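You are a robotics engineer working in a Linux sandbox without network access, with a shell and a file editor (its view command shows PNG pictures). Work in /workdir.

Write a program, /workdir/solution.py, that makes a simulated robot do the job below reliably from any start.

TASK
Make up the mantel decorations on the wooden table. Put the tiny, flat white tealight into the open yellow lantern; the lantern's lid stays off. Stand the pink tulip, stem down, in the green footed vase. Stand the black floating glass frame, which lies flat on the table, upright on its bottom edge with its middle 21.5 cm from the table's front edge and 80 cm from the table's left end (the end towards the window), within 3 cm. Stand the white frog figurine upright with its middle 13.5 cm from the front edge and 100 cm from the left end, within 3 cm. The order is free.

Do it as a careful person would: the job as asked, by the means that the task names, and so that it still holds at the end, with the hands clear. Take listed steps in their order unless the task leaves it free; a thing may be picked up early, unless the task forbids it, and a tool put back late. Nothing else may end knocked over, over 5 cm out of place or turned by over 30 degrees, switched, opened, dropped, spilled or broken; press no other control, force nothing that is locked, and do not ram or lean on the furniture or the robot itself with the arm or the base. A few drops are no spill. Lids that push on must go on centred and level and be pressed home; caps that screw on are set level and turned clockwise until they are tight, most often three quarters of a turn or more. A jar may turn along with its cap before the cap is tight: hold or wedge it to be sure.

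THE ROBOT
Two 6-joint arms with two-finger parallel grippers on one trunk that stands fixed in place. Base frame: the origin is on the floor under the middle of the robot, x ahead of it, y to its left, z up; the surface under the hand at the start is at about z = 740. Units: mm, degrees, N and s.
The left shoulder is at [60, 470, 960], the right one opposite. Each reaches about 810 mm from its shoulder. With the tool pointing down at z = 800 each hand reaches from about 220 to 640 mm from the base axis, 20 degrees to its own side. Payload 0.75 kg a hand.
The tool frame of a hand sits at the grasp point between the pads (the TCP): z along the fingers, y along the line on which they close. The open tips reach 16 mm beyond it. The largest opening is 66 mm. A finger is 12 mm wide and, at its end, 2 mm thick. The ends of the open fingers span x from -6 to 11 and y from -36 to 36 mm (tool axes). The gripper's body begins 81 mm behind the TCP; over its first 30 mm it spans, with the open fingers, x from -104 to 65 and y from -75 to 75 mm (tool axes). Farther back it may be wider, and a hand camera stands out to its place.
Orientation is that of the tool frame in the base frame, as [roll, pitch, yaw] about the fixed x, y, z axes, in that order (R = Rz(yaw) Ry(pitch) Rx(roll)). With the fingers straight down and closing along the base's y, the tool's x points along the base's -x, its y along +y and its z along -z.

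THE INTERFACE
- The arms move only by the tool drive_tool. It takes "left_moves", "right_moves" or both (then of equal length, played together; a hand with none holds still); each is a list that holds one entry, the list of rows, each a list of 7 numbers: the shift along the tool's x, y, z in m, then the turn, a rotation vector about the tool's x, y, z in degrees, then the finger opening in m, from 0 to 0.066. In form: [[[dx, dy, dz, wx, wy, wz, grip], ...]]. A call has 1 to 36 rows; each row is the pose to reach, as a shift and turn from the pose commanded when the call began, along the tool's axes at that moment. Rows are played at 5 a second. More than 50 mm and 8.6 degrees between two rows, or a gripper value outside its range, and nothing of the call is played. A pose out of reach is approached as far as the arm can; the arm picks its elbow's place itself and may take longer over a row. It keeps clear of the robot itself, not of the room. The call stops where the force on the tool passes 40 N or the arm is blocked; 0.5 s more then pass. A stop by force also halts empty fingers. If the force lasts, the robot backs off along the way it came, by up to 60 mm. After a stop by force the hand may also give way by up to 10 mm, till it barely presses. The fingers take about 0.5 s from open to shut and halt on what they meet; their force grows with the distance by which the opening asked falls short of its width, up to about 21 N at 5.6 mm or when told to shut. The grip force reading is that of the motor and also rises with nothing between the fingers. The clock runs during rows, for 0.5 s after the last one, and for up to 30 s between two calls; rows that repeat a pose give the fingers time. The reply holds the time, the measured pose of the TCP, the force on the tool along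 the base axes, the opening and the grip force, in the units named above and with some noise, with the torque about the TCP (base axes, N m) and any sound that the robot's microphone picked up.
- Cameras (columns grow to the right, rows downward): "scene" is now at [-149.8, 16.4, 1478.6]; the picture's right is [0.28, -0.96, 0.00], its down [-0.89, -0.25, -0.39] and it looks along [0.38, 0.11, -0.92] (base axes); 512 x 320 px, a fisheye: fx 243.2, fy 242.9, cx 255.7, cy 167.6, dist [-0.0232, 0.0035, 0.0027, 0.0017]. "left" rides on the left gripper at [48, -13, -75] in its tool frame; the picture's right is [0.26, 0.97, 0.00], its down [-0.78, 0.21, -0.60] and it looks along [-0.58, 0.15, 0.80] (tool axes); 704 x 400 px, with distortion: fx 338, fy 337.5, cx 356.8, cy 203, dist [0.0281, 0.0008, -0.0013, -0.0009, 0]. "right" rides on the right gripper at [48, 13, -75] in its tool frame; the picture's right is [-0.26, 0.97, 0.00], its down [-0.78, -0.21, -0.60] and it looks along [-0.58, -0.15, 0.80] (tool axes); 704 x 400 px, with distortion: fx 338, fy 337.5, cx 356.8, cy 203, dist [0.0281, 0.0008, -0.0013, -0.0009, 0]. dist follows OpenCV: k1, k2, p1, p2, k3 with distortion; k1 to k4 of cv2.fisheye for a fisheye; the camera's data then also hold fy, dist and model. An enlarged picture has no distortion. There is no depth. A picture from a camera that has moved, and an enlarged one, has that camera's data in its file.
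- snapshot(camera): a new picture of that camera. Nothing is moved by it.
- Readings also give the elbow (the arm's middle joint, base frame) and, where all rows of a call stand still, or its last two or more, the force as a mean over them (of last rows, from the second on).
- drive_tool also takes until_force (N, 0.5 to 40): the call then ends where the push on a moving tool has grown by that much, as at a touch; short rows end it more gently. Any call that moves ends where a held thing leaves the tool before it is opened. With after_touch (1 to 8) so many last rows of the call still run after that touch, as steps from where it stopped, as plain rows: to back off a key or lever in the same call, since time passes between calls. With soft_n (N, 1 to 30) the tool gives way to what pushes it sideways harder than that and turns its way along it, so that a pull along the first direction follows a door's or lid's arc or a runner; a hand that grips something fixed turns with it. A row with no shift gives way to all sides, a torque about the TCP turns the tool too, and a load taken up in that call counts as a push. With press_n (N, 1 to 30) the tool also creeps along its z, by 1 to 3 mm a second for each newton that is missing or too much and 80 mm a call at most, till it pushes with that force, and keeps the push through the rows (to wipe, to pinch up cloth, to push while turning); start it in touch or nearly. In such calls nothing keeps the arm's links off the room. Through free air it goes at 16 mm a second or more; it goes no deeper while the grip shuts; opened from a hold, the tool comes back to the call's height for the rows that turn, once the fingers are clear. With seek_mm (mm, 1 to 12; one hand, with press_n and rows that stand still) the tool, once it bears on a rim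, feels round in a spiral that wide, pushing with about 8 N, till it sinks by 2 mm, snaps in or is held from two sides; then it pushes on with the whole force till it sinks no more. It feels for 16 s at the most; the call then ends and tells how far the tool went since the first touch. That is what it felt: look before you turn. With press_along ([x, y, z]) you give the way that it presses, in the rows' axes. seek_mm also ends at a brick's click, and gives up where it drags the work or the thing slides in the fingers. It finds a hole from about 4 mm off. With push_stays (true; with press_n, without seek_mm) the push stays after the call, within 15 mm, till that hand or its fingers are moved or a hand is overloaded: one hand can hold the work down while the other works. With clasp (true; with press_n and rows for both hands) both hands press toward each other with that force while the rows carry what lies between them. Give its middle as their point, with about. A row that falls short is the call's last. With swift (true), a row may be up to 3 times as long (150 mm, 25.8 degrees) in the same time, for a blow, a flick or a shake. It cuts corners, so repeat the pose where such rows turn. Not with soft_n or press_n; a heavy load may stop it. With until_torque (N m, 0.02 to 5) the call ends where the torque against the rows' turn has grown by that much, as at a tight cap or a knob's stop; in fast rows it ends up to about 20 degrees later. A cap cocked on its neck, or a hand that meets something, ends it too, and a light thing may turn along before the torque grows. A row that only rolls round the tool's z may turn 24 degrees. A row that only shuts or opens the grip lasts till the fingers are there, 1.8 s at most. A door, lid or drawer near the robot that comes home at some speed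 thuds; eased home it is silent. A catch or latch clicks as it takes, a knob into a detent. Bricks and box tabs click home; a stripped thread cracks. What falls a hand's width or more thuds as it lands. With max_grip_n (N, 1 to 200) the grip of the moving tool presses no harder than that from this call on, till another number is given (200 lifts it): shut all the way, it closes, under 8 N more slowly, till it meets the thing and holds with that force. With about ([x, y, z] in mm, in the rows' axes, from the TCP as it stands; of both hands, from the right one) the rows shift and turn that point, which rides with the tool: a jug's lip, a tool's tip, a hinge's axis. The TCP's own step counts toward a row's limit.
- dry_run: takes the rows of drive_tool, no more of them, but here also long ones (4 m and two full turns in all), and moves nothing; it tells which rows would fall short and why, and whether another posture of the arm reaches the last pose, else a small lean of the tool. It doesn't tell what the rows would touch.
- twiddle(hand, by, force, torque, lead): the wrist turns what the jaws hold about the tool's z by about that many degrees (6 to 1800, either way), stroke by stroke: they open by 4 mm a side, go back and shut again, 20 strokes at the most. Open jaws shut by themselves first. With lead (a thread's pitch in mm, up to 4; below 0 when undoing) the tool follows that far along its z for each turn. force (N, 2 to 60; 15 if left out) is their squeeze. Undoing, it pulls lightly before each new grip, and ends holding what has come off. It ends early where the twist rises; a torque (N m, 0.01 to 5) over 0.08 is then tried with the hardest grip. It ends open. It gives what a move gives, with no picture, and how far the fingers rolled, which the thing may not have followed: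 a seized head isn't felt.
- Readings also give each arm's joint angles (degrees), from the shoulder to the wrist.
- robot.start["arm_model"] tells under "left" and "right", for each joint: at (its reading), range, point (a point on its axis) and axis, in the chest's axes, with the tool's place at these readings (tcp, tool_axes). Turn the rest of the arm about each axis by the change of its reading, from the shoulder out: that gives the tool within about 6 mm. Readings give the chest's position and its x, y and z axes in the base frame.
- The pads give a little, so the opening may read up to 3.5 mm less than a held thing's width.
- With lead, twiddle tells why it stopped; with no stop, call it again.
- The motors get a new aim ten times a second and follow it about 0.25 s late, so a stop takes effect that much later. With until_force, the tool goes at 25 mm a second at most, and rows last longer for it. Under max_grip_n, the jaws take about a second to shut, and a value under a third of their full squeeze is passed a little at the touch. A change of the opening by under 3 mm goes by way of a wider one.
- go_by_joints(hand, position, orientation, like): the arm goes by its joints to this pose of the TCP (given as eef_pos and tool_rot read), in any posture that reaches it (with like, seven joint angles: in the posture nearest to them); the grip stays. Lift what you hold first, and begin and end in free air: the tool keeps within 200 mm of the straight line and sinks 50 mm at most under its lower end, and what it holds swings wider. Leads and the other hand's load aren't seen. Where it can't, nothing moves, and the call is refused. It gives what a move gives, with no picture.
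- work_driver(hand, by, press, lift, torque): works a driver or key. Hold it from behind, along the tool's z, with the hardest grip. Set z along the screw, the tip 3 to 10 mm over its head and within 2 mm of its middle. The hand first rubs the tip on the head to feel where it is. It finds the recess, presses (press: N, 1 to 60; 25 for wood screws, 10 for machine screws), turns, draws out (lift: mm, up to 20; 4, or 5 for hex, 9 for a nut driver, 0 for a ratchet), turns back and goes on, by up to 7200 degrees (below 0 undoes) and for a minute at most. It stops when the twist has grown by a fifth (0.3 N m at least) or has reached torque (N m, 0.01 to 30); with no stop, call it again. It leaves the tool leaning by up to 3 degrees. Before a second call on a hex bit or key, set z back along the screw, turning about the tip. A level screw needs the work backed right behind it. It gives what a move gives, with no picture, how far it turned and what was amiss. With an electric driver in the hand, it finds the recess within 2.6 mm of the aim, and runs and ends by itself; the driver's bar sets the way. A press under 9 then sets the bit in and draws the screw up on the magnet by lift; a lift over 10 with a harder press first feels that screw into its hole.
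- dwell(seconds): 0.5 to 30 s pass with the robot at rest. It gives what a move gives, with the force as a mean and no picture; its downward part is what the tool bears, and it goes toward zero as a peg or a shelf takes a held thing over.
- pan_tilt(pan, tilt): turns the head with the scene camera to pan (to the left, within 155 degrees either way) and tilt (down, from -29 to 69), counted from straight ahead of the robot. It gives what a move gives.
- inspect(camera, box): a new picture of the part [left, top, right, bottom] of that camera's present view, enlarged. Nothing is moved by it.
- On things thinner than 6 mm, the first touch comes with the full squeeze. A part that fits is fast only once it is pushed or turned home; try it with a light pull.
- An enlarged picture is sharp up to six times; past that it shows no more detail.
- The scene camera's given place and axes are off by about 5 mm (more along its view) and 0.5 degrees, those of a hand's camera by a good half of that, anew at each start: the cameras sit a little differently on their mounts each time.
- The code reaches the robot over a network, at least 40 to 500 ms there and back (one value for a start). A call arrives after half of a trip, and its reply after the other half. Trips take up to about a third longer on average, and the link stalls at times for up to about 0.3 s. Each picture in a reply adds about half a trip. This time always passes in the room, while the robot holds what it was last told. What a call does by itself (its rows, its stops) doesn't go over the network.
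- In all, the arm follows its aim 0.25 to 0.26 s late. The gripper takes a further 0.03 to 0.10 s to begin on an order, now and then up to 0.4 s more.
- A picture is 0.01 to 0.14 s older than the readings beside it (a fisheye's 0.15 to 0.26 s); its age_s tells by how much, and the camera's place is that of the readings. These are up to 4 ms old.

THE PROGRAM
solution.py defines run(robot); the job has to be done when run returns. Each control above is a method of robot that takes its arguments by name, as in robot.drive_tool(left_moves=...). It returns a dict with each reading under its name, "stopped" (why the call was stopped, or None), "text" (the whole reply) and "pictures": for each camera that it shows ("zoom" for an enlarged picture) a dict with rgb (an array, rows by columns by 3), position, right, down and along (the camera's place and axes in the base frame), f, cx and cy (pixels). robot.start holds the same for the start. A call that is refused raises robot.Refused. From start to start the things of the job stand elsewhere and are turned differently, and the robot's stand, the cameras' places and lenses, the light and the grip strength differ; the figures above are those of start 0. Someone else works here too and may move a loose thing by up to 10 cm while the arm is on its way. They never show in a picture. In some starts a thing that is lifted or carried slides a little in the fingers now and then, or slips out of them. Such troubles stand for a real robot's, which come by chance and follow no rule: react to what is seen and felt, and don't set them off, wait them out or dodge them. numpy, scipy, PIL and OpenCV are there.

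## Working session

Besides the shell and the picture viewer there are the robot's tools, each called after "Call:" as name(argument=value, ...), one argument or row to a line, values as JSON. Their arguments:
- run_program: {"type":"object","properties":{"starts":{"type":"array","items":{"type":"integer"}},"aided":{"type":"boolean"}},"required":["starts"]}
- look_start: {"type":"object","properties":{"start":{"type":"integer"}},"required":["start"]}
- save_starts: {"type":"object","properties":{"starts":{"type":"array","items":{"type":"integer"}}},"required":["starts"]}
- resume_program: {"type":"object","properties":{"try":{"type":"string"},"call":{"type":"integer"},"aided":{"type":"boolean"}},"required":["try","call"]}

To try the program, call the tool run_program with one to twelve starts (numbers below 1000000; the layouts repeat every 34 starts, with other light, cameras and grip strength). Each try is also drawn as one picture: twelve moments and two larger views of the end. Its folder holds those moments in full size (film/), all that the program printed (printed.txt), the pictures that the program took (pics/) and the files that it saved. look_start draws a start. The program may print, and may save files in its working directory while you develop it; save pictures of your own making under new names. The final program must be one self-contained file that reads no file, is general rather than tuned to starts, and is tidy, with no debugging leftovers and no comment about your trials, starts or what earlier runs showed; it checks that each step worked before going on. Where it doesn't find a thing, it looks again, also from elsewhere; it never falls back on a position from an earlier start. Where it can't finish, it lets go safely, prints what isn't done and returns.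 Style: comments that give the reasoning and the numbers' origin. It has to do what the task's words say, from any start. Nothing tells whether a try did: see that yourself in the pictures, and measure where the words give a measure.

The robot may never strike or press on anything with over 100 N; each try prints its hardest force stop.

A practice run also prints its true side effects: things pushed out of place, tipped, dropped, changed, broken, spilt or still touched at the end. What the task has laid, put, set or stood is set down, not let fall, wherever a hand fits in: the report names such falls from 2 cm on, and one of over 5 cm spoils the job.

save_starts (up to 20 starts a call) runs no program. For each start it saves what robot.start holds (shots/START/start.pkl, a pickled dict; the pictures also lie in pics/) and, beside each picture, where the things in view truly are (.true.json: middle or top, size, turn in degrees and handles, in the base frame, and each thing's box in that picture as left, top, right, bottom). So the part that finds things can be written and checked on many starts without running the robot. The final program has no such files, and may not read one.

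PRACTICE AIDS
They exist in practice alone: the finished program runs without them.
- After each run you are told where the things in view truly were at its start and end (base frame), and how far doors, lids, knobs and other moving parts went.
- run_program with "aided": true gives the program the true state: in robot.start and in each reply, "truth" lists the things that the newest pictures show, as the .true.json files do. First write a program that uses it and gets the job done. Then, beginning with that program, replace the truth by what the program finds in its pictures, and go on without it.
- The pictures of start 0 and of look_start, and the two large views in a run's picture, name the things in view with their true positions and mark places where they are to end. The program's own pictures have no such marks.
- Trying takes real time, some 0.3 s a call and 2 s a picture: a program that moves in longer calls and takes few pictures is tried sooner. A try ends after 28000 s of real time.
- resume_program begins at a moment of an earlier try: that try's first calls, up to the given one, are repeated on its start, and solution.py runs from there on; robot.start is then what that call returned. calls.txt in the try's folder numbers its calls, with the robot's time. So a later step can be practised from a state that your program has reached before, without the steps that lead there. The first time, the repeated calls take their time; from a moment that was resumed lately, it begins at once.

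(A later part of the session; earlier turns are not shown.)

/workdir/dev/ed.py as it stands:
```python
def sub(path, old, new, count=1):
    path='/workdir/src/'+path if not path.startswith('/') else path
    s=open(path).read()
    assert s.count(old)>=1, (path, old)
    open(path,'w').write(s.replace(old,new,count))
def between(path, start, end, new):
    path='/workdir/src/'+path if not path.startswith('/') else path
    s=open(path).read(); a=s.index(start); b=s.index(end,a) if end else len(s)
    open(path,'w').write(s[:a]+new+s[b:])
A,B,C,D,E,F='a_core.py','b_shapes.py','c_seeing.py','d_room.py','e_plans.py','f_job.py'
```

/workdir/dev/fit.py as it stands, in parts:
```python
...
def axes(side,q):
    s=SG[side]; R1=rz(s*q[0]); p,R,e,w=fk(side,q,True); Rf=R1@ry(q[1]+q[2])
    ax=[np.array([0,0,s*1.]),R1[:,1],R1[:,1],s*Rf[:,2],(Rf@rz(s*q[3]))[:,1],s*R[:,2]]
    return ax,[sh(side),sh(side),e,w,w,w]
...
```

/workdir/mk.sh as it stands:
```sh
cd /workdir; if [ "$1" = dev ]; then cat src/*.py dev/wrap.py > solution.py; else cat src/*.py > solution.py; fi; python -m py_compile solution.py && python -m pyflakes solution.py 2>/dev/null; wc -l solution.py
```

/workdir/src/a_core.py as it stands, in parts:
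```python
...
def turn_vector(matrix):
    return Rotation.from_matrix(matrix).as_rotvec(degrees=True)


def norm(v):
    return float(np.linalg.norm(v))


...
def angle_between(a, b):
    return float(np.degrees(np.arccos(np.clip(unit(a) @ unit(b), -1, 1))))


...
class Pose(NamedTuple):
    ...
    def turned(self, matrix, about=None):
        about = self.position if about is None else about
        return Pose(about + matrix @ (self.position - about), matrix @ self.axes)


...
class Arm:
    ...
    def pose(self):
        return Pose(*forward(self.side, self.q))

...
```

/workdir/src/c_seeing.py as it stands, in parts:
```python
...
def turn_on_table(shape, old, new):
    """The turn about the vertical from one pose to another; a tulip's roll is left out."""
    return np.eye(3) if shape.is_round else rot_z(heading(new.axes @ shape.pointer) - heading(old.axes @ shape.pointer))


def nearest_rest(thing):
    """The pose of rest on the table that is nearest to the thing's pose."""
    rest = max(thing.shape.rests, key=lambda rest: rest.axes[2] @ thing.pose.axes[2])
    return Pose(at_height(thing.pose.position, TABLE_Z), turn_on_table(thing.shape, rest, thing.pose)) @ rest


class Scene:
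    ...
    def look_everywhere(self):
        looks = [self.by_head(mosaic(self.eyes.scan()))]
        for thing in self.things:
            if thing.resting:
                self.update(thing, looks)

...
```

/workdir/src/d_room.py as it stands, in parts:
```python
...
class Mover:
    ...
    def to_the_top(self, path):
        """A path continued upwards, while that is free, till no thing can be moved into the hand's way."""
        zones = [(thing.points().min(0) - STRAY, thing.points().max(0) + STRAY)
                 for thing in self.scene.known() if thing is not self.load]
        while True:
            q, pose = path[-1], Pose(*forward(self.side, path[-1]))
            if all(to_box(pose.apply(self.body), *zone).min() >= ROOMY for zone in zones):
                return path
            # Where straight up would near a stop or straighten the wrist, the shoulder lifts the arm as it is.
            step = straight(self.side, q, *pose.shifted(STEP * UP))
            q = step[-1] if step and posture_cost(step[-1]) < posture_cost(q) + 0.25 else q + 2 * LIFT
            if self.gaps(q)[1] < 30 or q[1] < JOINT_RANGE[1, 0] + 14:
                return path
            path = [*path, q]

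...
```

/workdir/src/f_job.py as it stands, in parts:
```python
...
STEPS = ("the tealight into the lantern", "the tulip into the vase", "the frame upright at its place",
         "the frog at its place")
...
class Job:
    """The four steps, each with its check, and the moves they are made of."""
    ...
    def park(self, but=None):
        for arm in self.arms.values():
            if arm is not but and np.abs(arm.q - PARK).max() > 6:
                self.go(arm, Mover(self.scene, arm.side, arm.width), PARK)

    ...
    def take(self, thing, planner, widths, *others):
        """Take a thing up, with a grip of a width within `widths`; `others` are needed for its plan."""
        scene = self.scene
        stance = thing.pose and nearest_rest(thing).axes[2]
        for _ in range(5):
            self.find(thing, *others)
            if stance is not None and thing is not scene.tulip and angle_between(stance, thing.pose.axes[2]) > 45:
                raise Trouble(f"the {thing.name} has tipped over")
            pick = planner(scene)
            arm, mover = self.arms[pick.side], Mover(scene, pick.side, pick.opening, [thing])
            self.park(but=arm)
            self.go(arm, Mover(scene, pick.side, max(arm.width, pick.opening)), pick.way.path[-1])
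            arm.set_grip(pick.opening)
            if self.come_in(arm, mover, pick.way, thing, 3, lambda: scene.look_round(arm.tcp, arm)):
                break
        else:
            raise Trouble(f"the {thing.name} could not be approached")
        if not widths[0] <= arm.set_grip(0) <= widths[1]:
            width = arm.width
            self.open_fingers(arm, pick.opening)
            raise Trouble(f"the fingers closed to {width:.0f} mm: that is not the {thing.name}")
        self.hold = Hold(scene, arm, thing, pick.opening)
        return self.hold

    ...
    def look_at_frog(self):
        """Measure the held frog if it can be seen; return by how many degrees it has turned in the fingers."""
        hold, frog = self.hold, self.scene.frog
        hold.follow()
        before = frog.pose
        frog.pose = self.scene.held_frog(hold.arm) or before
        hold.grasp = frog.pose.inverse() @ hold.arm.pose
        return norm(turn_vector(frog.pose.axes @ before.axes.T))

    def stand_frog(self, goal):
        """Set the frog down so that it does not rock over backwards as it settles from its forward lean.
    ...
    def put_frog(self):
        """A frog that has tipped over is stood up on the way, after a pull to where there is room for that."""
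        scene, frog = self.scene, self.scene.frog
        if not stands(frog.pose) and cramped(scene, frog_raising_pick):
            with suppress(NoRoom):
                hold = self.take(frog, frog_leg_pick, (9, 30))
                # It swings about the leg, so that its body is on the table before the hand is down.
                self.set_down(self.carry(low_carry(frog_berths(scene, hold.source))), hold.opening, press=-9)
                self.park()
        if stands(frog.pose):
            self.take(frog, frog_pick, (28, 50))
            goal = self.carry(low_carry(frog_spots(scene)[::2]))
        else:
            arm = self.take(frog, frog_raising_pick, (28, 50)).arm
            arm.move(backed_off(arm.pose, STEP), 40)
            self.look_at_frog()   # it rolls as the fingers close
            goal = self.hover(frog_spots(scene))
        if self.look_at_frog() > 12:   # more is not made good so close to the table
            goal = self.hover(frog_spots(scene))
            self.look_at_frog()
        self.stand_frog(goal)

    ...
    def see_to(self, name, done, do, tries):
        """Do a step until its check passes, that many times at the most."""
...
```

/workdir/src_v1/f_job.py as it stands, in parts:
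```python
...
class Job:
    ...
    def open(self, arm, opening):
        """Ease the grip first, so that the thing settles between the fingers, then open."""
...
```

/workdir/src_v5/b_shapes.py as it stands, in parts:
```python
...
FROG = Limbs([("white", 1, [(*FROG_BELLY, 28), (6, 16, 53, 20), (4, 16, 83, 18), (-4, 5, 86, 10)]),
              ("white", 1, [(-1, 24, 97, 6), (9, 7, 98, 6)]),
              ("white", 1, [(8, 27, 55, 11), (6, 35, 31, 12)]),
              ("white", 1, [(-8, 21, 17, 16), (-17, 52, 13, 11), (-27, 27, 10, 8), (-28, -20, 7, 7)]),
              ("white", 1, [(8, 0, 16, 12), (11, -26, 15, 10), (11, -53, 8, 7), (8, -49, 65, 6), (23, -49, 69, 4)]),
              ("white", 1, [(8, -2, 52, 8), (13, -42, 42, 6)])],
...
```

Call:
run_program(
  starts=[238,239,240,241,242,243,244,245,246,247,248,249],
)

```text
start 238: the program ran to its end; ended at 438 s after 246 calls; force stops 0; side effects: none; picture: runs/055_start238/film.png
truly, at the start (base frame, mm): tealight middle [350.0, 417.0, 748.0], turned -89.0 degrees; ceramic lantern middle [393.0, 147.0, 848.0], turned 119.0 degrees; silk tulip middle [416.0, 259.0, 751.0], turned -90.0 degrees; footed vase middle [462.0, 419.0, 828.0], turned 161.0 degrees; floating frame middle [404.0, -180.0, 755.0], turned 90.0 degrees; framing table top [575.0, -150.0, 740.0], turned -90.0 degrees; frog figurine middle [375.0, -340.0, 790.0], turned -90.0 degrees; glazed poppy photo middle [403.0, -180.0, 756.0], turned 90.0 degrees; floating frame pane middle [403.0, -180.0, 754.0], turned 90.0 degrees
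truly, at the end (base frame, mm): tealight middle [389.0, 148.0, 753.0], turned -179.0 degrees; ceramic lantern middle [393.0, 147.0, 848.0], turned 118.0 degrees; silk tulip middle [445.0, 413.0, 894.0], turned -52.0 degrees; footed vase middle [462.0, 419.0, 828.0], turned 161.0 degrees; floating frame middle [461.0, -49.0, 854.0], turned 89.0 degrees; frog figurine middle [385.0, -251.0, 790.0], turned -90.0 degrees
truly, parts that move: green candle key slides from 0 (shut) to 2 (open) mm: -0 at the start, -0 to -0 on the way, -0 at the end; cream candle key slides from 0 (shut) to 2 (open) mm: -0 at the start, -0 to -0 on the way, -0 at the end; minute hand turns from 0 (shut) to 360 (open) degrees: 0 at the start, 0 to 0 on the way, 0 at the end; second hand turns from 0 (shut) to 360 (open) degrees: -0 at the start, -0 to -0 on the way, -0 at the end; hour hand turns from 0 (shut) to 360 (open) degrees: -0 at the start, -0 to -0 on the way, -0 at the end; left framing table drawer slides from 0 (shut) to 685 (open) mm: 0 at the start, 0 to 0 on the way, 0 at the end; right framing table drawer slides from 0 (shut) to 685 (open) mm: 0 at the start, 0 to 0 on the way, 0 at the end
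All four decorations are in place.

start 239: the program ran to its end; ended at 460 s after 254 calls; force stops 0; side effects: none; picture: runs/055_start239/film.png
truly, at the start (base frame, mm): tealight middle [290.0, 350.0, 748.0], turned -90.0 degrees; ceramic lantern middle [362.0, 181.0, 848.0], turned -68.0 degrees; silk tulip middle [366.0, 309.0, 751.0], turned -90.0 degrees; footed vase middle [302.0, 456.0, 828.0], turned -40.0 degrees; floating frame middle [354.0, -130.0, 755.0], turned 90.0 degrees; framing table top [525.0, -100.0, 740.0], turned -90.0 degrees; frog figurine middle [352.0, -452.0, 790.0], turned -90.0 degrees; top rail middle [580.0, -350.0, 957.0], turned 78.0 degrees; glazed beach photo middle [580.0, -350.0, 853.0], turned 78.0 degrees; flameless candle middle [530.0, 320.0, 791.0], turned -90.0 degrees
truly, at the end (base frame, mm): tealight middle [362.0, 180.0, 753.0], turned -34.0 degrees; ceramic lantern middle [362.0, 181.0, 848.0], turned -68.0 degrees; silk tulip middle [305.0, 478.0, 898.0], turned -170.0 degrees; footed vase middle [302.0, 456.0, 828.0], turned -40.0 degrees; floating frame middle [417.0, -2.0, 854.0], turned 90.0 degrees; frog figurine middle [337.0, -203.0, 790.0], turned -90.0 degrees
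truly, parts that move: green candle key slides from 0 (shut) to 2 (open) mm: -0 at the start, -0 to -0 on the way, -0 at the end; cream candle key slides from 0 (shut) to 2 (open) mm: -0 at the start, -0 to -0 on the way, -0 at the end; minute hand turns from 0 (shut) to 360 (open) degrees: 0 at the start, 0 to 0 on the way, 0 at the end; right framing table drawer slides from 0 (shut) to 685 (open) mm: 0 at the start, 0 to 0 on the way, 0 at the end
All four decorations are in place.

start 240: the program ran to its end; ended at 448 s after 298 calls; force stops 0; side effects: none; picture: runs/055_start240/film.png
truly, at the start (base frame, mm): tealight middle [325.0, 435.0, 748.0], turned 146.0 degrees; ceramic lantern middle [495.0, 211.0, 848.0], turned -176.0 degrees; silk tulip middle [466.0, 309.0, 751.0], turned -90.0 degrees; footed vase middle [434.0, 499.0, 828.0], turned 23.0 degrees; floating frame middle [454.0, -130.0, 755.0], turned 90.0 degrees; framing table top [625.0, -100.0, 740.0], turned -90.0 degrees; frog figurine middle [388.0, -441.0, 790.0], turned -90.0 degrees; top rail middle [680.0, -350.0, 957.0], turned 78.0 degrees
truly, at the end (base frame, mm): tealight middle [493.0, 211.0, 753.0], turned 132.0 degrees; ceramic lantern middle [495.0, 211.0, 848.0], turned -176.0 degrees; silk tulip middle [453.0, 500.0, 892.0], turned -104.0 degrees; footed vase middle [434.0, 499.0, 828.0], turned 23.0 degrees; floating frame middle [515.0, -4.0, 854.0], turned 90.0 degrees; frog figurine middle [438.0, -204.0, 790.0], turned -88.0 degrees
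truly, parts that move: green candle key slides from 0 (shut) to 2 (open) mm: -0 at the start, -0 to -0 on the way, -0 at the end; minute hand turns from 0 (shut) to 360 (open) degrees: 0 at the start, 0 to 0 on the way, 0 at the end; hour hand turns from 0 (shut) to 360 (open) degrees: -0 at the start, -0 to -0 on the way, -0 at the end; cream candle key slides from 0 (shut) to 2 (open) mm: -0 at the start, -0 to -0 on the way, -0 at the end; second hand turns from 0 (shut) to 360 (open) degrees: -0 at the start, -0 to -0 on the way, -0 at the end; left framing table drawer slides from 0 (shut) to 685 (open) mm: 0 at the start, 0 to 0 on the way, 0 at the end; winding key turns from 0 (shut) to 360 (open) degrees: 0 at the start, 0 to 0 on the way, 0 at the end; right framing table drawer slides from 0 (shut) to 685 (open) mm: 0 at the start, 0 to 0 on the way, 0 at the end
All four decorations are in place.

start 241: the program ran to its end; ended at 502 s after 340 calls; force stops 0; side effects: none; picture: runs/055_start241/film.png
truly, at the start (base frame, mm): tealight middle [290.0, 366.0, 748.0], turned -146.0 degrees; ceramic lantern middle [403.0, 138.0, 848.0], turned 15.0 degrees; silk tulip middle [366.0, 259.0, 751.0], turned -90.0 degrees; footed vase middle [410.0, 371.0, 828.0], turned -155.0 degrees; floating frame middle [354.0, -180.0, 755.0], turned 90.0 degrees; framing table top [525.0, -150.0, 740.0], turned -90.0 degrees; frog figurine middle [443.0, -425.0, 790.0], turned -90.0 degrees; glazed poppy photo middle [353.0, -180.0, 756.0], turned 90.0 degrees; floating frame pane middle [353.0, -180.0, 754.0], turned 90.0 degrees; top rail middle [457.0, -180.0, 755.0], turned 90.0 degrees
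truly, at the end (base frame, mm): tealight middle [403.0, 141.0, 753.0], turned 7.0 degrees; ceramic lantern middle [403.0, 138.0, 848.0], turned 15.0 degrees; silk tulip middle [405.0, 388.0, 893.0], turned -140.0 degrees; footed vase middle [410.0, 371.0, 828.0], turned -155.0 degrees; floating frame middle [419.0, -56.0, 854.0], turned 89.0 degrees; frog figurine middle [339.0, -256.0, 790.0], turned -90.0 degrees; lantern lid middle [350.0, 600.0, 790.0], turned -90.0 degrees
truly, parts that move: cream candle key slides from 0 (shut) to 2 (open) mm: -0 at the start, -0 to -0 on the way, -0 at the end; green candle key slides from 0 (shut) to 2 (open) mm: -0 at the start, -0 to -0 on the way, -0 at the end; minute hand turns from 0 (shut) to 360 (open) degrees: 0 at the start, 0 to 0 on the way, 0 at the end; second hand turns from 0 (shut) to 360 (open) degrees: -0 at the start, -0 to -0 on the way, -0 at the end; hour hand turns from 0 (shut) to 360 (open) degrees: -0 at the start, -0 to -0 on the way, -0 at the end; walnut frame easel leg turns from 0 (shut) to 32 (open) degrees: -0 at the start, -0 to -0 on the way, -0 at the end; right framing table drawer slides from 0 (shut) to 685 (open) mm: 0 at the start, 0 to 0 on the way, 0 at the end
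All four decorations are in place.

start 242: the program ran to its end; ended at 544 s after 343 calls; force stops 0; side effects: none; picture: runs/055_start242/film.png
truly, at the start (base frame, mm): tealight middle [403.0, 246.0, 748.0], turned 30.0 degrees; ceramic lantern middle [520.0, 200.0, 848.0], turned -90.0 degrees; silk tulip middle [466.0, 309.0, 751.0], turned -90.0 degrees; footed vase middle [403.0, 457.0, 828.0], turned -51.0 degrees; floating frame middle [454.0, -130.0, 755.0], turned 90.0 degrees; framing table top [625.0, -100.0, 740.0], turned -90.0 degrees; frog figurine middle [474.0, -459.0, 790.0], turned -90.0 degrees; glazed poppy photo middle [453.0, -130.0, 756.0], turned 90.0 degrees; floating frame pane middle [453.0, -130.0, 754.0], turned 90.0 degrees
truly, at the end (base frame, mm): tealight middle [519.0, 199.0, 753.0], turned 74.0 degrees; ceramic lantern middle [520.0, 200.0, 848.0], turned -90.0 degrees; silk tulip middle [390.0, 475.0, 898.0], turned -82.0 degrees; footed vase middle [403.0, 457.0, 828.0], turned -51.0 degrees; floating frame middle [520.0, -1.0, 854.0], turned 90.0 degrees; framing table top [625.0, -100.0, 740.0], turned -90.0 degrees; frog figurine middle [439.0, -203.0, 790.0], turned -90.0 degrees
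truly, parts that move: green candle key slides from 0 (shut) to 2 (open) mm: -0 at the start, -0 to -0 on the way, -0 at the end; minute hand turns from 0 (shut) to 360 (open) degrees: 0 at the start, 0 to 0 on the way, 0 at the end; hour hand turns from 0 (shut) to 360 (open) degrees: -0 at the start, -0 to -0 on the way, -0 at the end; cream candle key slides from 0 (shut) to 2 (open) mm: -0 at the start, -0 to -0 on the way, -0 at the end; left framing table drawer slides from 0 (shut) to 685 (open) mm: 0 at the start, 0 to 0 on the way, 0 at the end; right framing table drawer slides from 0 (shut) to 685 (open) mm: 0 at the start, 0 to 0 on the way, 0 at the end; power key slides from 0 (shut) to 2 (open) mm: -0 at the start, -0 to -0 on the way, -0 at the end
All four decorations are in place.

start 243: the program ran to its end; ended at 661 s after 433 calls; force stops 0; side effects: white frog tipped; white frog was dropped, not set down; frog figurine was let fall 27 cm into its place; picture: runs/055_start243/film.png
truly, at the start (base frame, mm): tealight middle [265.0, 432.0, 748.0], turned 107.0 degrees; ceramic lantern middle [317.0, 167.0, 848.0], turned 164.0 degrees; silk tulip middle [366.0, 309.0, 751.0], turned -90.0 degrees; footed vase middle [391.0, 494.0, 828.0], turned -35.0 degrees; floating frame middle [354.0, -130.0, 755.0], turned 90.0 degrees; framing table top [525.0, -100.0, 740.0], turned -90.0 degrees; frog figurine middle [419.0, -322.0, 790.0], turned -90.0 degrees; top rail middle [580.0, -350.0, 957.0], turned 78.0 degrees; glazed beach photo middle [580.0, -350.0, 853.0], turned 78.0 degrees; flameless candle middle [530.0, 320.0, 791.0], turned -90.0 degrees
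truly, at the end (base frame, mm): tealight middle [317.0, 169.0, 753.0], turned 73.0 degrees; ceramic lantern middle [317.0, 167.0, 848.0], turned 164.0 degrees; silk tulip middle [379.0, 511.0, 896.0], turned -128.0 degrees; footed vase middle [391.0, 494.0, 828.0], turned -35.0 degrees; floating frame middle [421.0, -9.0, 854.0], turned 105.0 degrees; frog figurine middle [384.0, -71.0, 780.0], turned 17.0 degrees
truly, parts that move: green candle key slides from 0 (shut) to 2 (open) mm: -0 at the start, -0 to -0 on the way, -0 at the end; cream candle key slides from 0 (shut) to 2 (open) mm: -0 at the start, -0 to -0 on the way, -0 at the end; minute hand turns from 0 (shut) to 360 (open) degrees: 0 at the start, 0 to 0 on the way, 0 at the end; second hand turns from 0 (shut) to 360 (open) degrees: -0 at the start, -0 to -0 on the way, -0 at the end; hour hand turns from 0 (shut) to 360 (open) degrees: -0 at the start, -0 to -0 on the way, -0 at the end; walnut frame easel leg turns from 0 (shut) to 32 (open) degrees: -0 at the start, -0 to -0 on the way, -0 at the end; winding key turns from 0 (shut) to 360 (open) degrees: 0 at the start, 0 to 0 on the way, 0 at the end; right framing table drawer slides from 0 (shut) to 685 (open) mm: 0 at the start, 0 to 0 on the way, 0 at the end
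Putting the frame upright at its place: the right arm was stopped: stopped in row 10 (right hand): the held thing left the tool; the commanded pose is now the measured one.
Putting the frog at its place: the right arm was stopped: stopped in row 31 (right hand): the held thing left the tool; the commanded pose is now the measured one.
Putting the frog at its place: the frog has tipped over.
Putting the frog at its place: the frog has tipped over.
Putting the frog at its place: the frog has tipped over.
Putting the frog at its place: the frog has tipped over.
Putting the frog at its place: the frog has tipped over.
Putting the frog at its place: the frog has tipped over.
Putting the frog at its place: the frog has tipped over.
Putting the frog at its place: the frog has tipped over.
Not done: putting the frog at its place.

start 244: the program ran to its end; ended at 496 s after 266 calls; force stops 0; side effects: none; picture: runs/055_start244/film.png
truly, at the start (base frame, mm): tealight middle [327.0, 374.0, 748.0], turned 161.0 degrees; ceramic lantern middle [440.0, 150.0, 848.0], turned 22.0 degrees; silk tulip middle [466.0, 259.0, 751.0], turned -90.0 degrees; footed vase middle [508.0, 398.0, 828.0], turned 1.0 degrees; floating frame middle [454.0, -180.0, 755.0], turned 90.0 degrees; framing table top [625.0, -150.0, 740.0], turned -90.0 degrees; frog figurine middle [444.0, -349.0, 790.0], turned -90.0 degrees; glazed poppy photo middle [453.0, -180.0, 756.0], turned 90.0 degrees; floating frame pane middle [453.0, -180.0, 754.0], turned 90.0 degrees
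truly, at the end (base frame, mm): tealight middle [436.0, 153.0, 753.0], turned 131.0 degrees; ceramic lantern middle [440.0, 150.0, 848.0], turned 22.0 degrees; silk tulip middle [500.0, 381.0, 891.0], turned 141.0 degrees; footed vase middle [508.0, 398.0, 828.0], turned 1.0 degrees; floating frame middle [520.0, -51.0, 854.0], turned 90.0 degrees; frog figurine middle [440.0, -252.0, 790.0], turned -91.0 degrees
truly, parts that move: green candle key slides from 0 (shut) to 2 (open) mm: -0 at the start, -0 to -0 on the way, -0 at the end; minute hand turns from 0 (shut) to 360 (open) degrees: 0 at the start, 0 to 0 on the way, 0 at the end; hour hand turns from 0 (shut) to 360 (open) degrees: -0 at the start, -0 to -0 on the way, -0 at the end; cream candle key slides from 0 (shut) to 2 (open) mm: -0 at the start, -0 to -0 on the way, -0 at the end; second hand turns from 0 (shut) to 360 (open) degrees: -0 at the start, -0 to -0 on the way, -0 at the end; left framing table drawer slides from 0 (shut) to 685 (open) mm: 0 at the start, 0 to 0 on the way, 0 at the end; winding key turns from 0 (shut) to 360 (open) degrees: 0 at the start, 0 to 0 on the way, 0 at the end; right framing table drawer slides from 0 (shut) to 685 (open) mm: 0 at the start, 0 to 0 on the way, 0 at the end
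All four decorations are in place.

start 245: the program ran to its end; ended at 448 s after 274 calls; force stops 0; side effects: none; picture: runs/055_start245/film.png
truly, at the start (base frame, mm): tealight middle [349.0, 359.0, 748.0], turned -6.0 degrees; ceramic lantern middle [447.0, 154.0, 848.0], turned 4.0 degrees; silk tulip middle [466.0, 259.0, 751.0], turned -90.0 degrees; footed vase middle [522.0, 428.0, 828.0], turned -106.0 degrees; floating frame middle [454.0, -180.0, 755.0], turned 90.0 degrees; framing table top [625.0, -150.0, 740.0], turned -90.0 degrees; frog figurine middle [432.0, -444.0, 790.0], turned -90.0 degrees; glazed poppy photo middle [453.0, -180.0, 756.0], turned 90.0 degrees; floating frame pane middle [453.0, -180.0, 754.0], turned 90.0 degrees
truly, at the end (base frame, mm): tealight middle [447.0, 158.0, 753.0], turned -36.0 degrees; ceramic lantern middle [447.0, 154.0, 848.0], turned 4.0 degrees; silk tulip middle [530.0, 449.0, 898.0], turned 179.0 degrees; footed vase middle [522.0, 428.0, 828.0], turned -106.0 degrees; floating frame middle [521.0, -53.0, 854.0], turned 90.0 degrees; frog figurine middle [438.0, -254.0, 790.0], turned -90.0 degrees
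truly, parts that move: green candle key slides from 0 (shut) to 2 (open) mm: -0 at the start, -0 to -0 on the way, -0 at the end; minute hand turns from 0 (shut) to 360 (open) degrees: 0 at the start, 0 to 0 on the way, 0 at the end; hour hand turns from 0 (shut) to 360 (open) degrees: -0 at the start, -0 to -0 on the way, -0 at the end; cream candle key slides from 0 (shut) to 2 (open) mm: -0 at the start, -0 to -0 on the way, -0 at the end; second hand turns from 0 (shut) to 360 (open) degrees: -0 at the start, -0 to -0 on the way, -0 at the end; left framing table drawer slides from 0 (shut) to 685 (open) mm: 0 at the start, 0 to 0 on the way, 0 at the end; winding key turns from 0 (shut) to 360 (open) degrees: 0 at the start, 0 to 0 on the way, 0 at the end; right framing table drawer slides from 0 (shut) to 685 (open) mm: 0 at the start, 0 to 0 on the way, 0 at the end
All four decorations are in place.

start 246: the program ran to its end; ended at 454 s after 247 calls; force stops 0; side effects: none; picture: runs/055_start246/film.png
truly, at the start (base frame, mm): tealight middle [328.0, 434.0, 748.0], turned -146.0 degrees; ceramic lantern middle [516.0, 140.0, 848.0], turned 72.0 degrees; silk tulip middle [466.0, 259.0, 751.0], turned -90.0 degrees; footed vase middle [484.0, 415.0, 828.0], turned 98.0 degrees; floating frame middle [454.0, -180.0, 755.0], turned 90.0 degrees; framing table top [625.0, -150.0, 740.0], turned -90.0 degrees; frog figurine middle [475.0, -368.0, 790.0], turned -90.0 degrees; glazed poppy photo middle [453.0, -180.0, 756.0], turned 90.0 degrees; floating frame pane middle [453.0, -180.0, 754.0], turned 90.0 degrees
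truly, at the end (base frame, mm): tealight middle [512.0, 131.0, 753.0], turned 124.0 degrees; ceramic lantern middle [516.0, 140.0, 848.0], turned 72.0 degrees; silk tulip middle [486.0, 396.0, 892.0], turned 168.0 degrees; footed vase middle [484.0, 415.0, 828.0], turned 98.0 degrees; floating frame middle [516.0, -52.0, 854.0], turned 91.0 degrees; frog figurine middle [437.0, -254.0, 790.0], turned -91.0 degrees
truly, parts that move: green candle key slides from 0 (shut) to 2 (open) mm: -0 at the start, -0 to -0 on the way, -0 at the end; minute hand turns from 0 (shut) to 360 (open) degrees: 0 at the start, 0 to 0 on the way, 0 at the end; hour hand turns from 0 (shut) to 360 (open) degrees: -0 at the start, -0 to -0 on the way, -0 at the end; cream candle key slides from 0 (shut) to 2 (open) mm: -0 at the start, -0 to -0 on the way, -0 at the end; left framing table drawer slides from 0 (shut) to 685 (open) mm: 0 at the start, 0 to 0 on the way, 0 at the end; second hand turns from 0 (shut) to 360 (open) degrees: -0 at the start, -0 to -0 on the way, -0 at the end; winding key turns from 0 (shut) to 360 (open) degrees: 0 at the start, 0 to 0 on the way, 0 at the end; right framing table drawer slides from 0 (shut) to 685 (open) mm: 0 at the start, 0 to 0 on the way, 0 at the end
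All four decorations are in place.

start 247: the program ran to its end; ended at 525 s after 256 calls; force stops 0; side effects: none; picture: runs/055_start247/film.png
truly, at the start (base frame, mm): tealight middle [405.0, 488.0, 748.0], turned -58.0 degrees; ceramic lantern middle [389.0, 174.0, 848.0], turned 93.0 degrees; silk tulip middle [466.0, 309.0, 751.0], turned -90.0 degrees; footed vase middle [522.0, 496.0, 828.0], turned -116.0 degrees; floating frame middle [454.0, -130.0, 755.0], turned 90.0 degrees; framing table top [625.0, -100.0, 740.0], turned -90.0 degrees; frog figurine middle [376.0, -432.0, 790.0], turned -90.0 degrees; top rail middle [680.0, -350.0, 957.0], turned 78.0 degrees
truly, at the end (base frame, mm): tealight middle [390.0, 173.0, 753.0], turned -57.0 degrees; ceramic lantern middle [389.0, 174.0, 848.0], turned 93.0 degrees; silk tulip middle [520.0, 513.0, 892.0], turned -154.0 degrees; footed vase middle [522.0, 496.0, 828.0], turned -116.0 degrees; floating frame middle [518.0, 0.0, 854.0], turned 90.0 degrees; frog figurine middle [439.0, -202.0, 790.0], turned -90.0 degrees
truly, parts that move: green candle key slides from 0 (shut) to 2 (open) mm: -0 at the start, -0 to -0 on the way, -0 at the end; minute hand turns from 0 (shut) to 360 (open) degrees: 0 at the start, 0 to 0 on the way, 0 at the end; hour hand turns from 0 (shut) to 360 (open) degrees: -0 at the start, -0 to -0 on the way, -0 at the end; cream candle key slides from 0 (shut) to 2 (open) mm: -0 at the start, -0 to -0 on the way, -0 at the end; left framing table drawer slides from 0 (shut) to 685 (open) mm: 0 at the start, 0 to 0 on the way, 0 at the end; second hand turns from 0 (shut) to 360 (open) degrees: -0 at the start, -0 to -0 on the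 way, -0 at the end; winding key turns from 0 (shut) to 360 (open) degrees: 0 at the start, 0 to 0 on the way, 0 at the end; small spray bottle trigger turns from 0 (shut) to 20 (open) degrees: -0 at the start, -0 to -0 on the way, -0 at the end
All four decorations are in place.

start 248: the program ran to its end; ended at 465 s after 307 calls; force stops 0; side effects: none; picture: runs/055_start248/film.png
truly, at the start (base frame, mm): tealight middle [281.0, 513.0, 748.0], turned -55.0 degrees; ceramic lantern middle [388.0, 245.0, 848.0], turned 130.0 degrees; silk tulip middle [366.0, 359.0, 751.0], turned -90.0 degrees; footed vase middle [417.0, 463.0, 828.0], turned -175.0 degrees; floating frame middle [354.0, -80.0, 755.0], turned 90.0 degrees; framing table top [525.0, -50.0, 740.0], turned -90.0 degrees; frog figurine middle [286.0, -291.0, 790.0], turned -90.0 degrees; top rail middle [580.0, -300.0, 957.0], turned 78.0 degrees; flameless candle middle [530.0, 370.0, 791.0], turned -90.0 degrees; glazed beach photo middle [580.0, -300.0, 853.0], turned 78.0 degrees
truly, at the end (base frame, mm): tealight middle [387.0, 244.0, 753.0], turned -115.0 degrees; ceramic lantern middle [388.0, 245.0, 848.0], turned 130.0 degrees; silk tulip middle [435.0, 457.0, 892.0], turned -123.0 degrees; footed vase middle [417.0, 463.0, 828.0], turned -175.0 degrees; floating frame middle [420.0, 46.0, 854.0], turned 89.0 degrees; framing table top [525.0, -50.0, 740.0], turned -90.0 degrees; frog figurine middle [338.0, -157.0, 790.0], turned -90.0 degrees
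truly, parts that move: green candle key slides from 0 (shut) to 2 (open) mm: -0 at the start, -0 to -0 on the way, -0 at the end; cream candle key slides from 0 (shut) to 2 (open) mm: -0 at the start, -0 to -0 on the way, -0 at the end; minute hand turns from 0 (shut) to 360 (open) degrees: 0 at the start, 0 to 0 on the way, 0 at the end; second hand turns from 0 (shut) to 360 (open) degrees: -0 at the start, -0 to -0 on the way, -0 at the end; hour hand turns from 0 (shut) to 360 (open) degrees: -0 at the start, -0 to -0 on the way, -0 at the end; walnut frame easel leg turns from 0 (shut) to 32 (open) degrees: -0 at the start, -0 to -0 on the way, -0 at the end
All four decorations are in place.

start 249: the program ran to its end; ended at 385 s after 239 calls; force stops 0; side effects: none; picture: runs/055_start249/film.png
truly, at the start (base frame, mm): tealight middle [426.0, 456.0, 748.0], turned -155.0 degrees; ceramic lantern middle [433.0, 243.0, 848.0], turned 79.0 degrees; silk tulip middle [416.0, 359.0, 751.0], turned -90.0 degrees; footed vase middle [320.0, 554.0, 828.0], turned -102.0 degrees; floating frame middle [404.0, -80.0, 755.0], turned 90.0 degrees; framing table top [575.0, -50.0, 740.0], turned -90.0 degrees; frog figurine middle [299.0, -369.0, 790.0], turned -90.0 degrees; top rail middle [630.0, -300.0, 957.0], turned 78.0 degrees; flameless candle middle [580.0, 370.0, 791.0], turned -90.0 degrees
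truly, at the end (base frame, mm): tealight middle [431.0, 244.0, 753.0], turned 175.0 degrees; ceramic lantern middle [433.0, 243.0, 848.0], turned 79.0 degrees; silk tulip middle [334.0, 541.0, 891.0], turned -151.0 degrees; footed vase middle [320.0, 554.0, 828.0], turned -102.0 degrees; floating frame middle [471.0, 45.0, 854.0], turned 90.0 degrees; framing table top [575.0, -50.0, 740.0], turned -90.0 degrees; frog figurine middle [385.0, -158.0, 790.0], turned -89.0 degrees
truly, parts that move: green candle key slides from 0 (shut) to 2 (open) mm: -0 at the start, -0 to -0 on the way, -0 at the end; cream candle key slides from 0 (shut) to 2 (open) mm: -0 at the start, -0 to -0 on the way, -0 at the end; minute hand turns from 0 (shut) to 360 (open) degrees: 0 at the start, 0 to 0 on the way, 0 at the end; second hand turns from 0 (shut) to 360 (open) degrees: -0 at the start, -0 to -0 on the way, -0 at the end; hour hand turns from 0 (shut) to 360 (open) degrees: -0 at the start, -0 to -0 on the way, -0 at the end; left framing table drawer slides from 0 (shut) to 685 (open) mm: 0 at the start, 0 to 0 on the way, 0 at the end; right framing table drawer slides from 0 (shut) to 685 (open) mm: 0 at the start, 0 to 0 on the way, 0 at the end
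All four decorations are in place.
```

View /workdir/runs/055_start243/film.png

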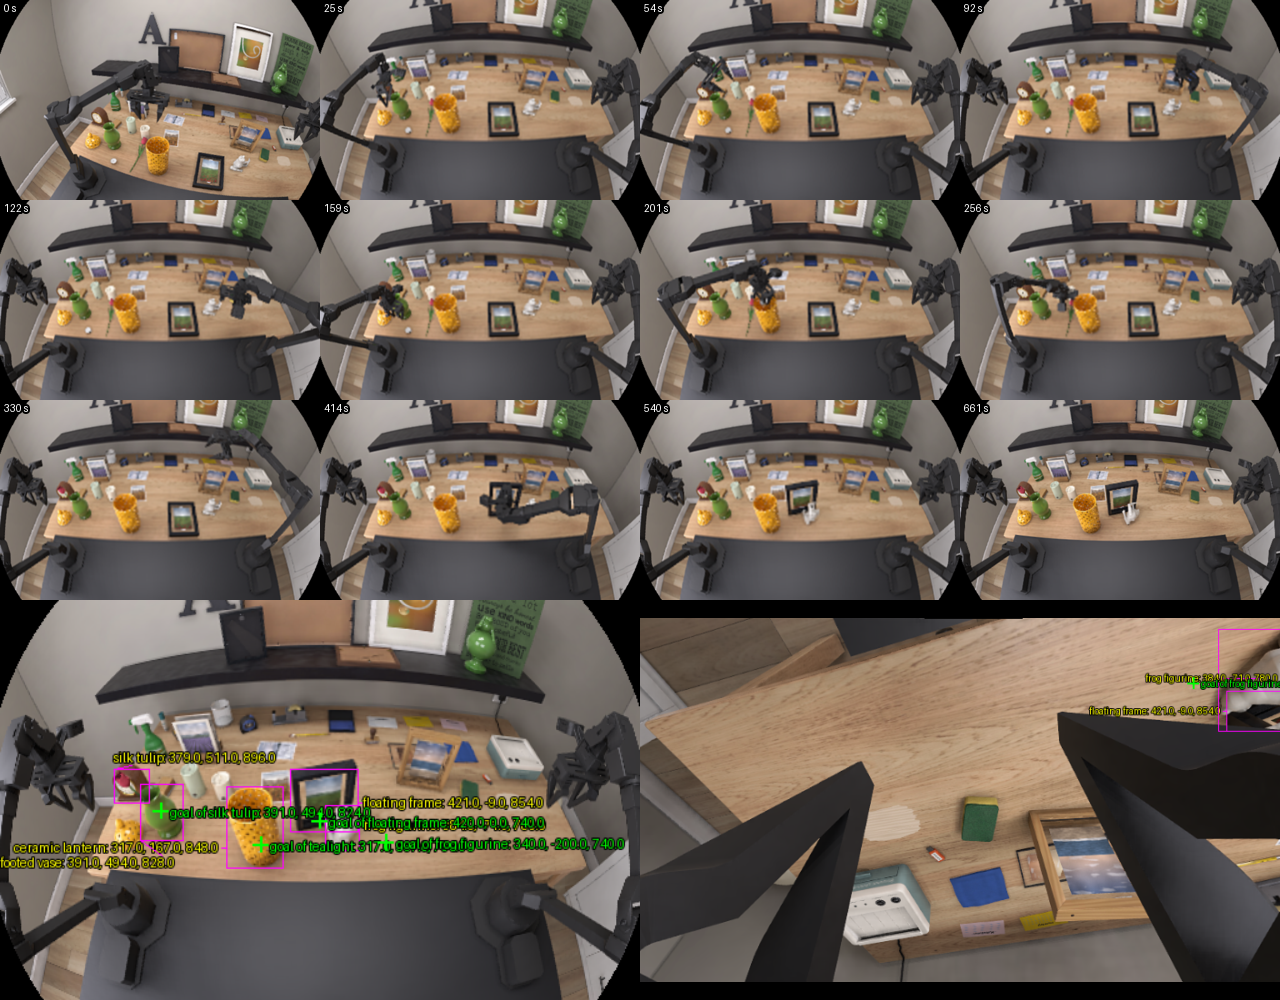

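```bash
cd /workdir && sh mk.sh dev; grep -n "go_by_joints" runs/055_start243/calls.txt
```

```text
2385 solution.py
1:1 0.9 s go_by_joints
3:3 5.7 s go_by_joints
210:210 366.2 s go_by_joints
271:271 471.3 s go_by_joints
```

Call:
resume_program(
  try="055_start243",
  call=1,
  aided=true,
)

```text
start 243: the program ran to its end; ended at 648 s after 380 calls; force stops 0; side effects: none; picture: runs/056_start243/film.png
truly, at the start (base frame, mm): tealight middle [265.0, 432.0, 748.0], turned 107.0 degrees; ceramic lantern middle [317.0, 167.0, 848.0], turned 164.0 degrees; silk tulip middle [366.0, 309.0, 751.0], turned -90.0 degrees; footed vase middle [391.0, 494.0, 828.0], turned -35.0 degrees; floating frame middle [354.0, -130.0, 755.0], turned 90.0 degrees; framing table top [525.0, -100.0, 740.0], turned -90.0 degrees; frog figurine middle [419.0, -322.0, 790.0], turned -90.0 degrees; top rail middle [580.0, -350.0, 957.0], turned 78.0 degrees; glazed beach photo middle [580.0, -350.0, 853.0], turned 78.0 degrees; flameless candle middle [530.0, 320.0, 791.0], turned -90.0 degrees
truly, at the end (base frame, mm): tealight middle [317.0, 169.0, 753.0], turned 90.0 degrees; ceramic lantern middle [317.0, 167.0, 848.0], turned 164.0 degrees; silk tulip middle [385.0, 514.0, 896.0], turned -148.0 degrees; footed vase middle [391.0, 494.0, 828.0], turned -35.0 degrees; floating frame middle [422.0, -9.0, 854.0], turned 104.0 degrees; frog figurine middle [350.0, -217.0, 790.0], turned -1.0 degrees
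truly, parts that move: green candle key slides from 0 (shut) to 2 (open) mm: -0 at the start, -0 to -0 on the way, -0 at the end; cream candle key slides from 0 (shut) to 2 (open) mm: -0 at the start, -0 to -0 on the way, -0 at the end; minute hand turns from 0 (shut) to 360 (open) degrees: 0 at the start, 0 to 0 on the way, 0 at the end; second hand turns from 0 (shut) to 360 (open) degrees: -0 at the start, -0 to -0 on the way, -0 at the end; hour hand turns from 0 (shut) to 360 (open) degrees: -0 at the start, -0 to -0 on the way, -0 at the end; walnut frame easel leg turns from 0 (shut) to 32 (open) degrees: -0 at the start, -0 to -0 on the way, -0 at the end; winding key turns from 0 (shut) to 360 (open) degrees: 0 at the start, 0 to 0 on the way, 0 at the end; right framing table drawer slides from 0 (shut) to 685 (open) mm: 0 at the start, 0 to 0 on the way, 0 at the end
Putting the frame upright at its place: the right arm was stopped: stopped in row 10 (right hand): the held thing left the tool; the commanded pose is now the measured one.
Putting the frog at its place: the right arm was stopped: stopped in row 6 (right hand): the held thing left the tool; the commanded pose is now the measured one.
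All four decorations are in place.
```

```bash
cd /workdir && cp solution_043.py solution.py; cut -c1-190 runs/056_start243/log.txt | sed -n '/frame_done/,$p' | head -120
```

```text
  332 #183  frame_done  -> False (8s)
  352 #198    come_in frame gap 18 tilt 10 n7 q[37, 44, 80, 10, 51, -58] miss [-0.1  1.1 -0.9] F [-6.7 -5.3  5.1] -> True (21s)
  353 #199   take  -> right w 16.5 grasp [  1.9 104.6  19.4] (35s)
  356 #200   STOPPED drive_tool stopped in row 10 (right hand): the held thing left the tool; the commanded pose is now the measured one
  357 #201  put_frame TROUBLE the right arm was stopped: stopped in row 10 (right hand): the held thing left the tool; the commanded pose is now the measured one
  360 #203   release [[419.0, -322.0, 790.0], 0] -> None (2s)
  366 #215      upd lantern seen err [-3.9 -1.7] moved 6 yaw 0
  366 #215  recover  -> None (28s)
  366 #216  frame_done  -> False (4s)
  394 #225        follow miss right [-0.   0.2 -0.6 -0.   0.5 -0.1] F [-19.3 -20.5  -2. ] q [ 44.  46.  55.  -7.  86. -45.]
  404 #236        follow miss right [-0.   0.5 -1.  -0.   0.9 -0.1] F [-19.1 -17.8   2.2] q [ 44.  52.  59.  -7.  76. -44.]
  407 #238    come_in frame gap 18 tilt 10 n9 q[44, 53, 61, -8, 73, -44] miss [1.8 0.6 1.2] F [3.1 4.  4.7] -> True (32s)
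  408 #239   take  -> right w 16.4 grasp [ -2.7 105.6  21.1] (56s)
  420 #241      held frame in tool [  1.5 102.8  22.1] tilt 2 w 16.5 z 958
  429 #247    release [[419.0, -322.0, 790.0], 0] -> None (10s)
  429 #247   set_down  -> None (13s)
  429 #247  put_frame  -> None (99s)
  438 #250  frame_done  -> True (12s)
  438 #251  frog_done  -> False (2s)
  457 #265    come_in frog gap 18 tilt 0 n6 q[25, 23, 108, 0, 50, 114] miss [-0.8 -1.1 -1.1] F [2.  1.2 6.1] -> True (17s)
  458 #266   take  -> right w 35.2 grasp [ 3.9 14.7 78.9] (27s)
  463 #267      held frog in tool [-20.9  -1.2  44.2] tilt 2 w 35.5 z 835
  463 #269    held_frog true [[343.0, -211.0, 791.0], 2] -> back -2.8 side 1.4 c [ 345.1 -209.1  789.3] (4s)
  463 #269   look_at_frog  -> 16.083785307733304 (4s)
  483 #272      held frog in tool [-20.9   1.9  51.3] tilt 10 w 32.3 z 1094
  494 #281    STOPPED drive_tool stopped in row 6 (right hand): the held thing left the tool; the commanded pose is now the measured one
  494 #281    SOUND heard: thud
  495 #282   come_in TROUBLE the right arm was stopped: stopped in row 6 (right hand): the held thing left the tool; the commanded pose is now the measured one
  495 #282  put_frog TROUBLE the right arm was stopped: stopped in row 6 (right hand): the held thing left the tool; the commanded pose is now the measured one
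  498 #284   release [[436.0, -301.0, 772.0], 90] -> None (2s)
  509 #297      upd frog seen err [-4.4  4.3] moved 85 yaw 19
  509 #297  recover  -> None (30s)
  509 #298      upd frog seen err [-4.3  4.2] moved 0 yaw 17
  509 #298  frog_done  -> False (6s)
  509 #299       upd frog seen err [-4.5  4.3] moved 1 yaw 21
  530 #307        upd frog seen err [-3.6  4. ] moved 0 yaw 23
  534 #311        upd frog seen err [-3.7  3.9] moved 0 yaw 22
  539 #315        upd frog seen err [-3.7  3.8] moved 1 yaw 12
  544 #320        upd frog seen err [-3.7  3.8] moved 0 yaw 15
  552 #325    come_in frog gap 12 tilt 0 n14 q[21, 33, 101, 0, 45, 83] miss [ 1.4 -1.5  0.2] F [-6.  -3.8  5.6] -> True (34s)
  553 #326   take  -> right w 36.3 grasp [ 4.9 15.1 80.5] (45s)
  555 #327      held frog in tool [ 26.1 -13.7  -2.5] tilt 86 w 36.1 z 779
  555 #329    held_frog true [[436.0, -301.0, 783.0], 86] -> back 83.9 side 7.0 c [ 432.3 -297.6  779.7] (3s)
  555 #329   look_at_frog  -> 6.2632520216353775 (3s)
  570 #332      held frog in tool [ 26.8 -22.3  -2.6] tilt 7 w 35.5 z 1075
  581 #341       held frog in tool [ 29.7 -21.9  -1.7] tilt 7 w 35.5 z 938
  593 #351   come_in spot gap 18 tilt 87 n16 q[16, 40, 137, -67, -86, 7] miss [ 0.7 -0.6 15.7] F [-6.2 -0.8  8.2] -> True (39s)
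  593 #353    held_frog true [[348.0, -211.0, 807.0], 7] -> back -6.9 side -0.6 c [ 343.4 -202.2  812.8] (4s)
  593 #353   look_at_frog  -> 3.887417466197249 (4s)
  602 #357       grip 0/1 frog [348.0, -216.0, 790.0] 1 -> [348.0, -217.0, 790.0] 1 z 819.8
  603 #358       held frog in tool [ 29.5 -19.6  -5.9] tilt 3 w 36.9 z 820
  606 #360        truth frog figurine [349.0, -214.0, 790.0] -> [350.0, -217.0, 790.0] yaw -1.0 tilt 0
  606 #360        grip 42/200 frog [349.0, -214.0, 790.0] 3 -> [350.0, -217.0, 790.0] 0 z 819.9
  608 #362        grip 66/200 frog [350.0, -217.0, 790.0] 0 -> [350.0, -217.0, 790.0] 0 z 819.9
  610 #363    release [[350.0, -217.0, 790.0], 0] -> None (7s)
  610 #363   stand_frog  -> None (20s)
  610 #363  put_frog  -> None (134s)
  621 #366      upd frog seen err [-0.2  6.6] moved 13 yaw 89
  621 #366  frog_done  -> True (11s)
  621 #367      upd lantern seen err [ 0.5 -0.1] moved 4 yaw 0
  628 #370   look_down  -> True (7s)
  628 #370  tealight_done  -> True (9s)
  633 #372      upd vase seen err [ 1.  -0.3] moved 2 yaw 0
  640 #377  tulip_done  -> True (17s)
  647 #379  frame_done  -> True (7s)
  647 #380  frog_done  -> True (1s)
  647 #380  real 1032
```

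```bash
cd /workdir && python - <<'EOF'
exec(open('dev/ed.py').read())
sub(D, '''        """A path continued upwards, while that is free, till no thing can be moved into the hand's way."""
''', '''        """A path continued upwards, while that is free, till no thing can be moved into the hand's way."""
        if self.load is self.scene.frog:   # heavy and smooth: a fall is the greater risk
            return path
''')
sub(F, '''stance = thing.pose and nearest_rest(thing).axes[2]''', '''stance = thing.pose and thing.pose.axes[2]''')
sub(F, '''return by how many degrees it has turned in the fingers."""''', '''return by how many degrees it has tilted in the fingers."""''')
sub(F, '''        return norm(turn_vector(frog.pose.axes @ before.axes.T))''', '''        return angle_between(frog.pose.axes[2], before.axes[2])''')
sub(F, '''        self.stand_frog(goal)''', '''        self.stand_frog(goal.turned(turn_on_table(FROG, goal, frog.pose)))   # it may face as it hangs''')
EOF
sed -n 266,290p runs/055_start243/calls.txt
cat > /tmp/body.py <<'EOF'
def _work(self):
    self.scene.frog.pose=None; self.scene.frog.resting=True
    self.park(); self.scene.look_everywhere()
    self.see_to(STEPS[3], self.frog_done, self.put_frog, 4)
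    self.see_to(STEPS[2], self.frame_done, self.put_frame, 2)
    self.park()
Job.work=_work
EOF
python dev/resume.py 056_start243 297 /tmp/body.py
```

```text
266 457.6 s drive_tool
267 457.8 s snapshot
268 458.1 s inspect
269 463.4 s drive_tool
270 470.4 s drive_tool
271 471.3 s go_by_joints
272 472.5 s dwell
273 474.1 s drive_tool
274 478.0 s drive_tool
275 478.2 s inspect
276 478.6 s inspect
277 478.9 s inspect
278 479.2 s inspect
279 479.5 s inspect
280 479.9 s inspect
281 480.2 s inspect
282 480.5 s inspect
283 480.8 s inspect
284 481.2 s inspect
285 486.4 s inspect
286 486.8 s inspect
287 512.4 s drive_tool
288 513.7 s drive_tool
289 513.9 s snapshot
290 514.3 s inspect
```

Call:
resume_program(
  try="055_start243",
  call=274,
  aided=true,
)

```text
start 243: the program ran to its end; ended at 647 s after 122 calls; force stops 0; side effects: white frog tipped; white frog was dropped, not set down; frog figurine was let fall 27 cm into its place; picture: runs/057_start243/film.png
truly, at the start (base frame, mm): tealight middle [265.0, 432.0, 748.0], turned 107.0 degrees; ceramic lantern middle [317.0, 167.0, 848.0], turned 164.0 degrees; silk tulip middle [366.0, 309.0, 751.0], turned -90.0 degrees; footed vase middle [391.0, 494.0, 828.0], turned -35.0 degrees; floating frame middle [354.0, -130.0, 755.0], turned 90.0 degrees; framing table top [525.0, -100.0, 740.0], turned -90.0 degrees; frog figurine middle [419.0, -322.0, 790.0], turned -90.0 degrees; top rail middle [580.0, -350.0, 957.0], turned 78.0 degrees; glazed beach photo middle [580.0, -350.0, 853.0], turned 78.0 degrees; flameless candle middle [530.0, 320.0, 791.0], turned -90.0 degrees
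truly, at the end (base frame, mm): tealight middle [317.0, 169.0, 753.0], turned 73.0 degrees; ceramic lantern middle [317.0, 167.0, 848.0], turned 164.0 degrees; silk tulip middle [379.0, 511.0, 896.0], turned -128.0 degrees; footed vase middle [391.0, 494.0, 828.0], turned -35.0 degrees; floating frame middle [421.0, -9.0, 854.0], turned 105.0 degrees; frog figurine middle [384.0, -71.0, 780.0], turned 17.0 degrees
truly, parts that move: walnut frame easel leg turns from 0 (shut) to 32 (open) degrees: -0 at the start, -0 to -0 on the way, -0 at the end; right framing table drawer slides from 0 (shut) to 685 (open) mm: 0 at the start, 0 to 0 on the way, 0 at the end; cream candle key slides from 0 (shut) to 2 (open) mm: -0 at the start, -0 to -0 on the way, -0 at the end; green candle key slides from 0 (shut) to 2 (open) mm: -0 at the start, -0 to -0 on the way, -0 at the end
Putting the frog at its place: the frog has tipped over.
Putting the frog at its place: the frog has tipped over.
Putting the frog at its place: the frog has tipped over.
Putting the frog at its place: the frog has tipped over.
Not done: putting the tealight into the lantern; the tulip into the vase; the frog at its place.
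```

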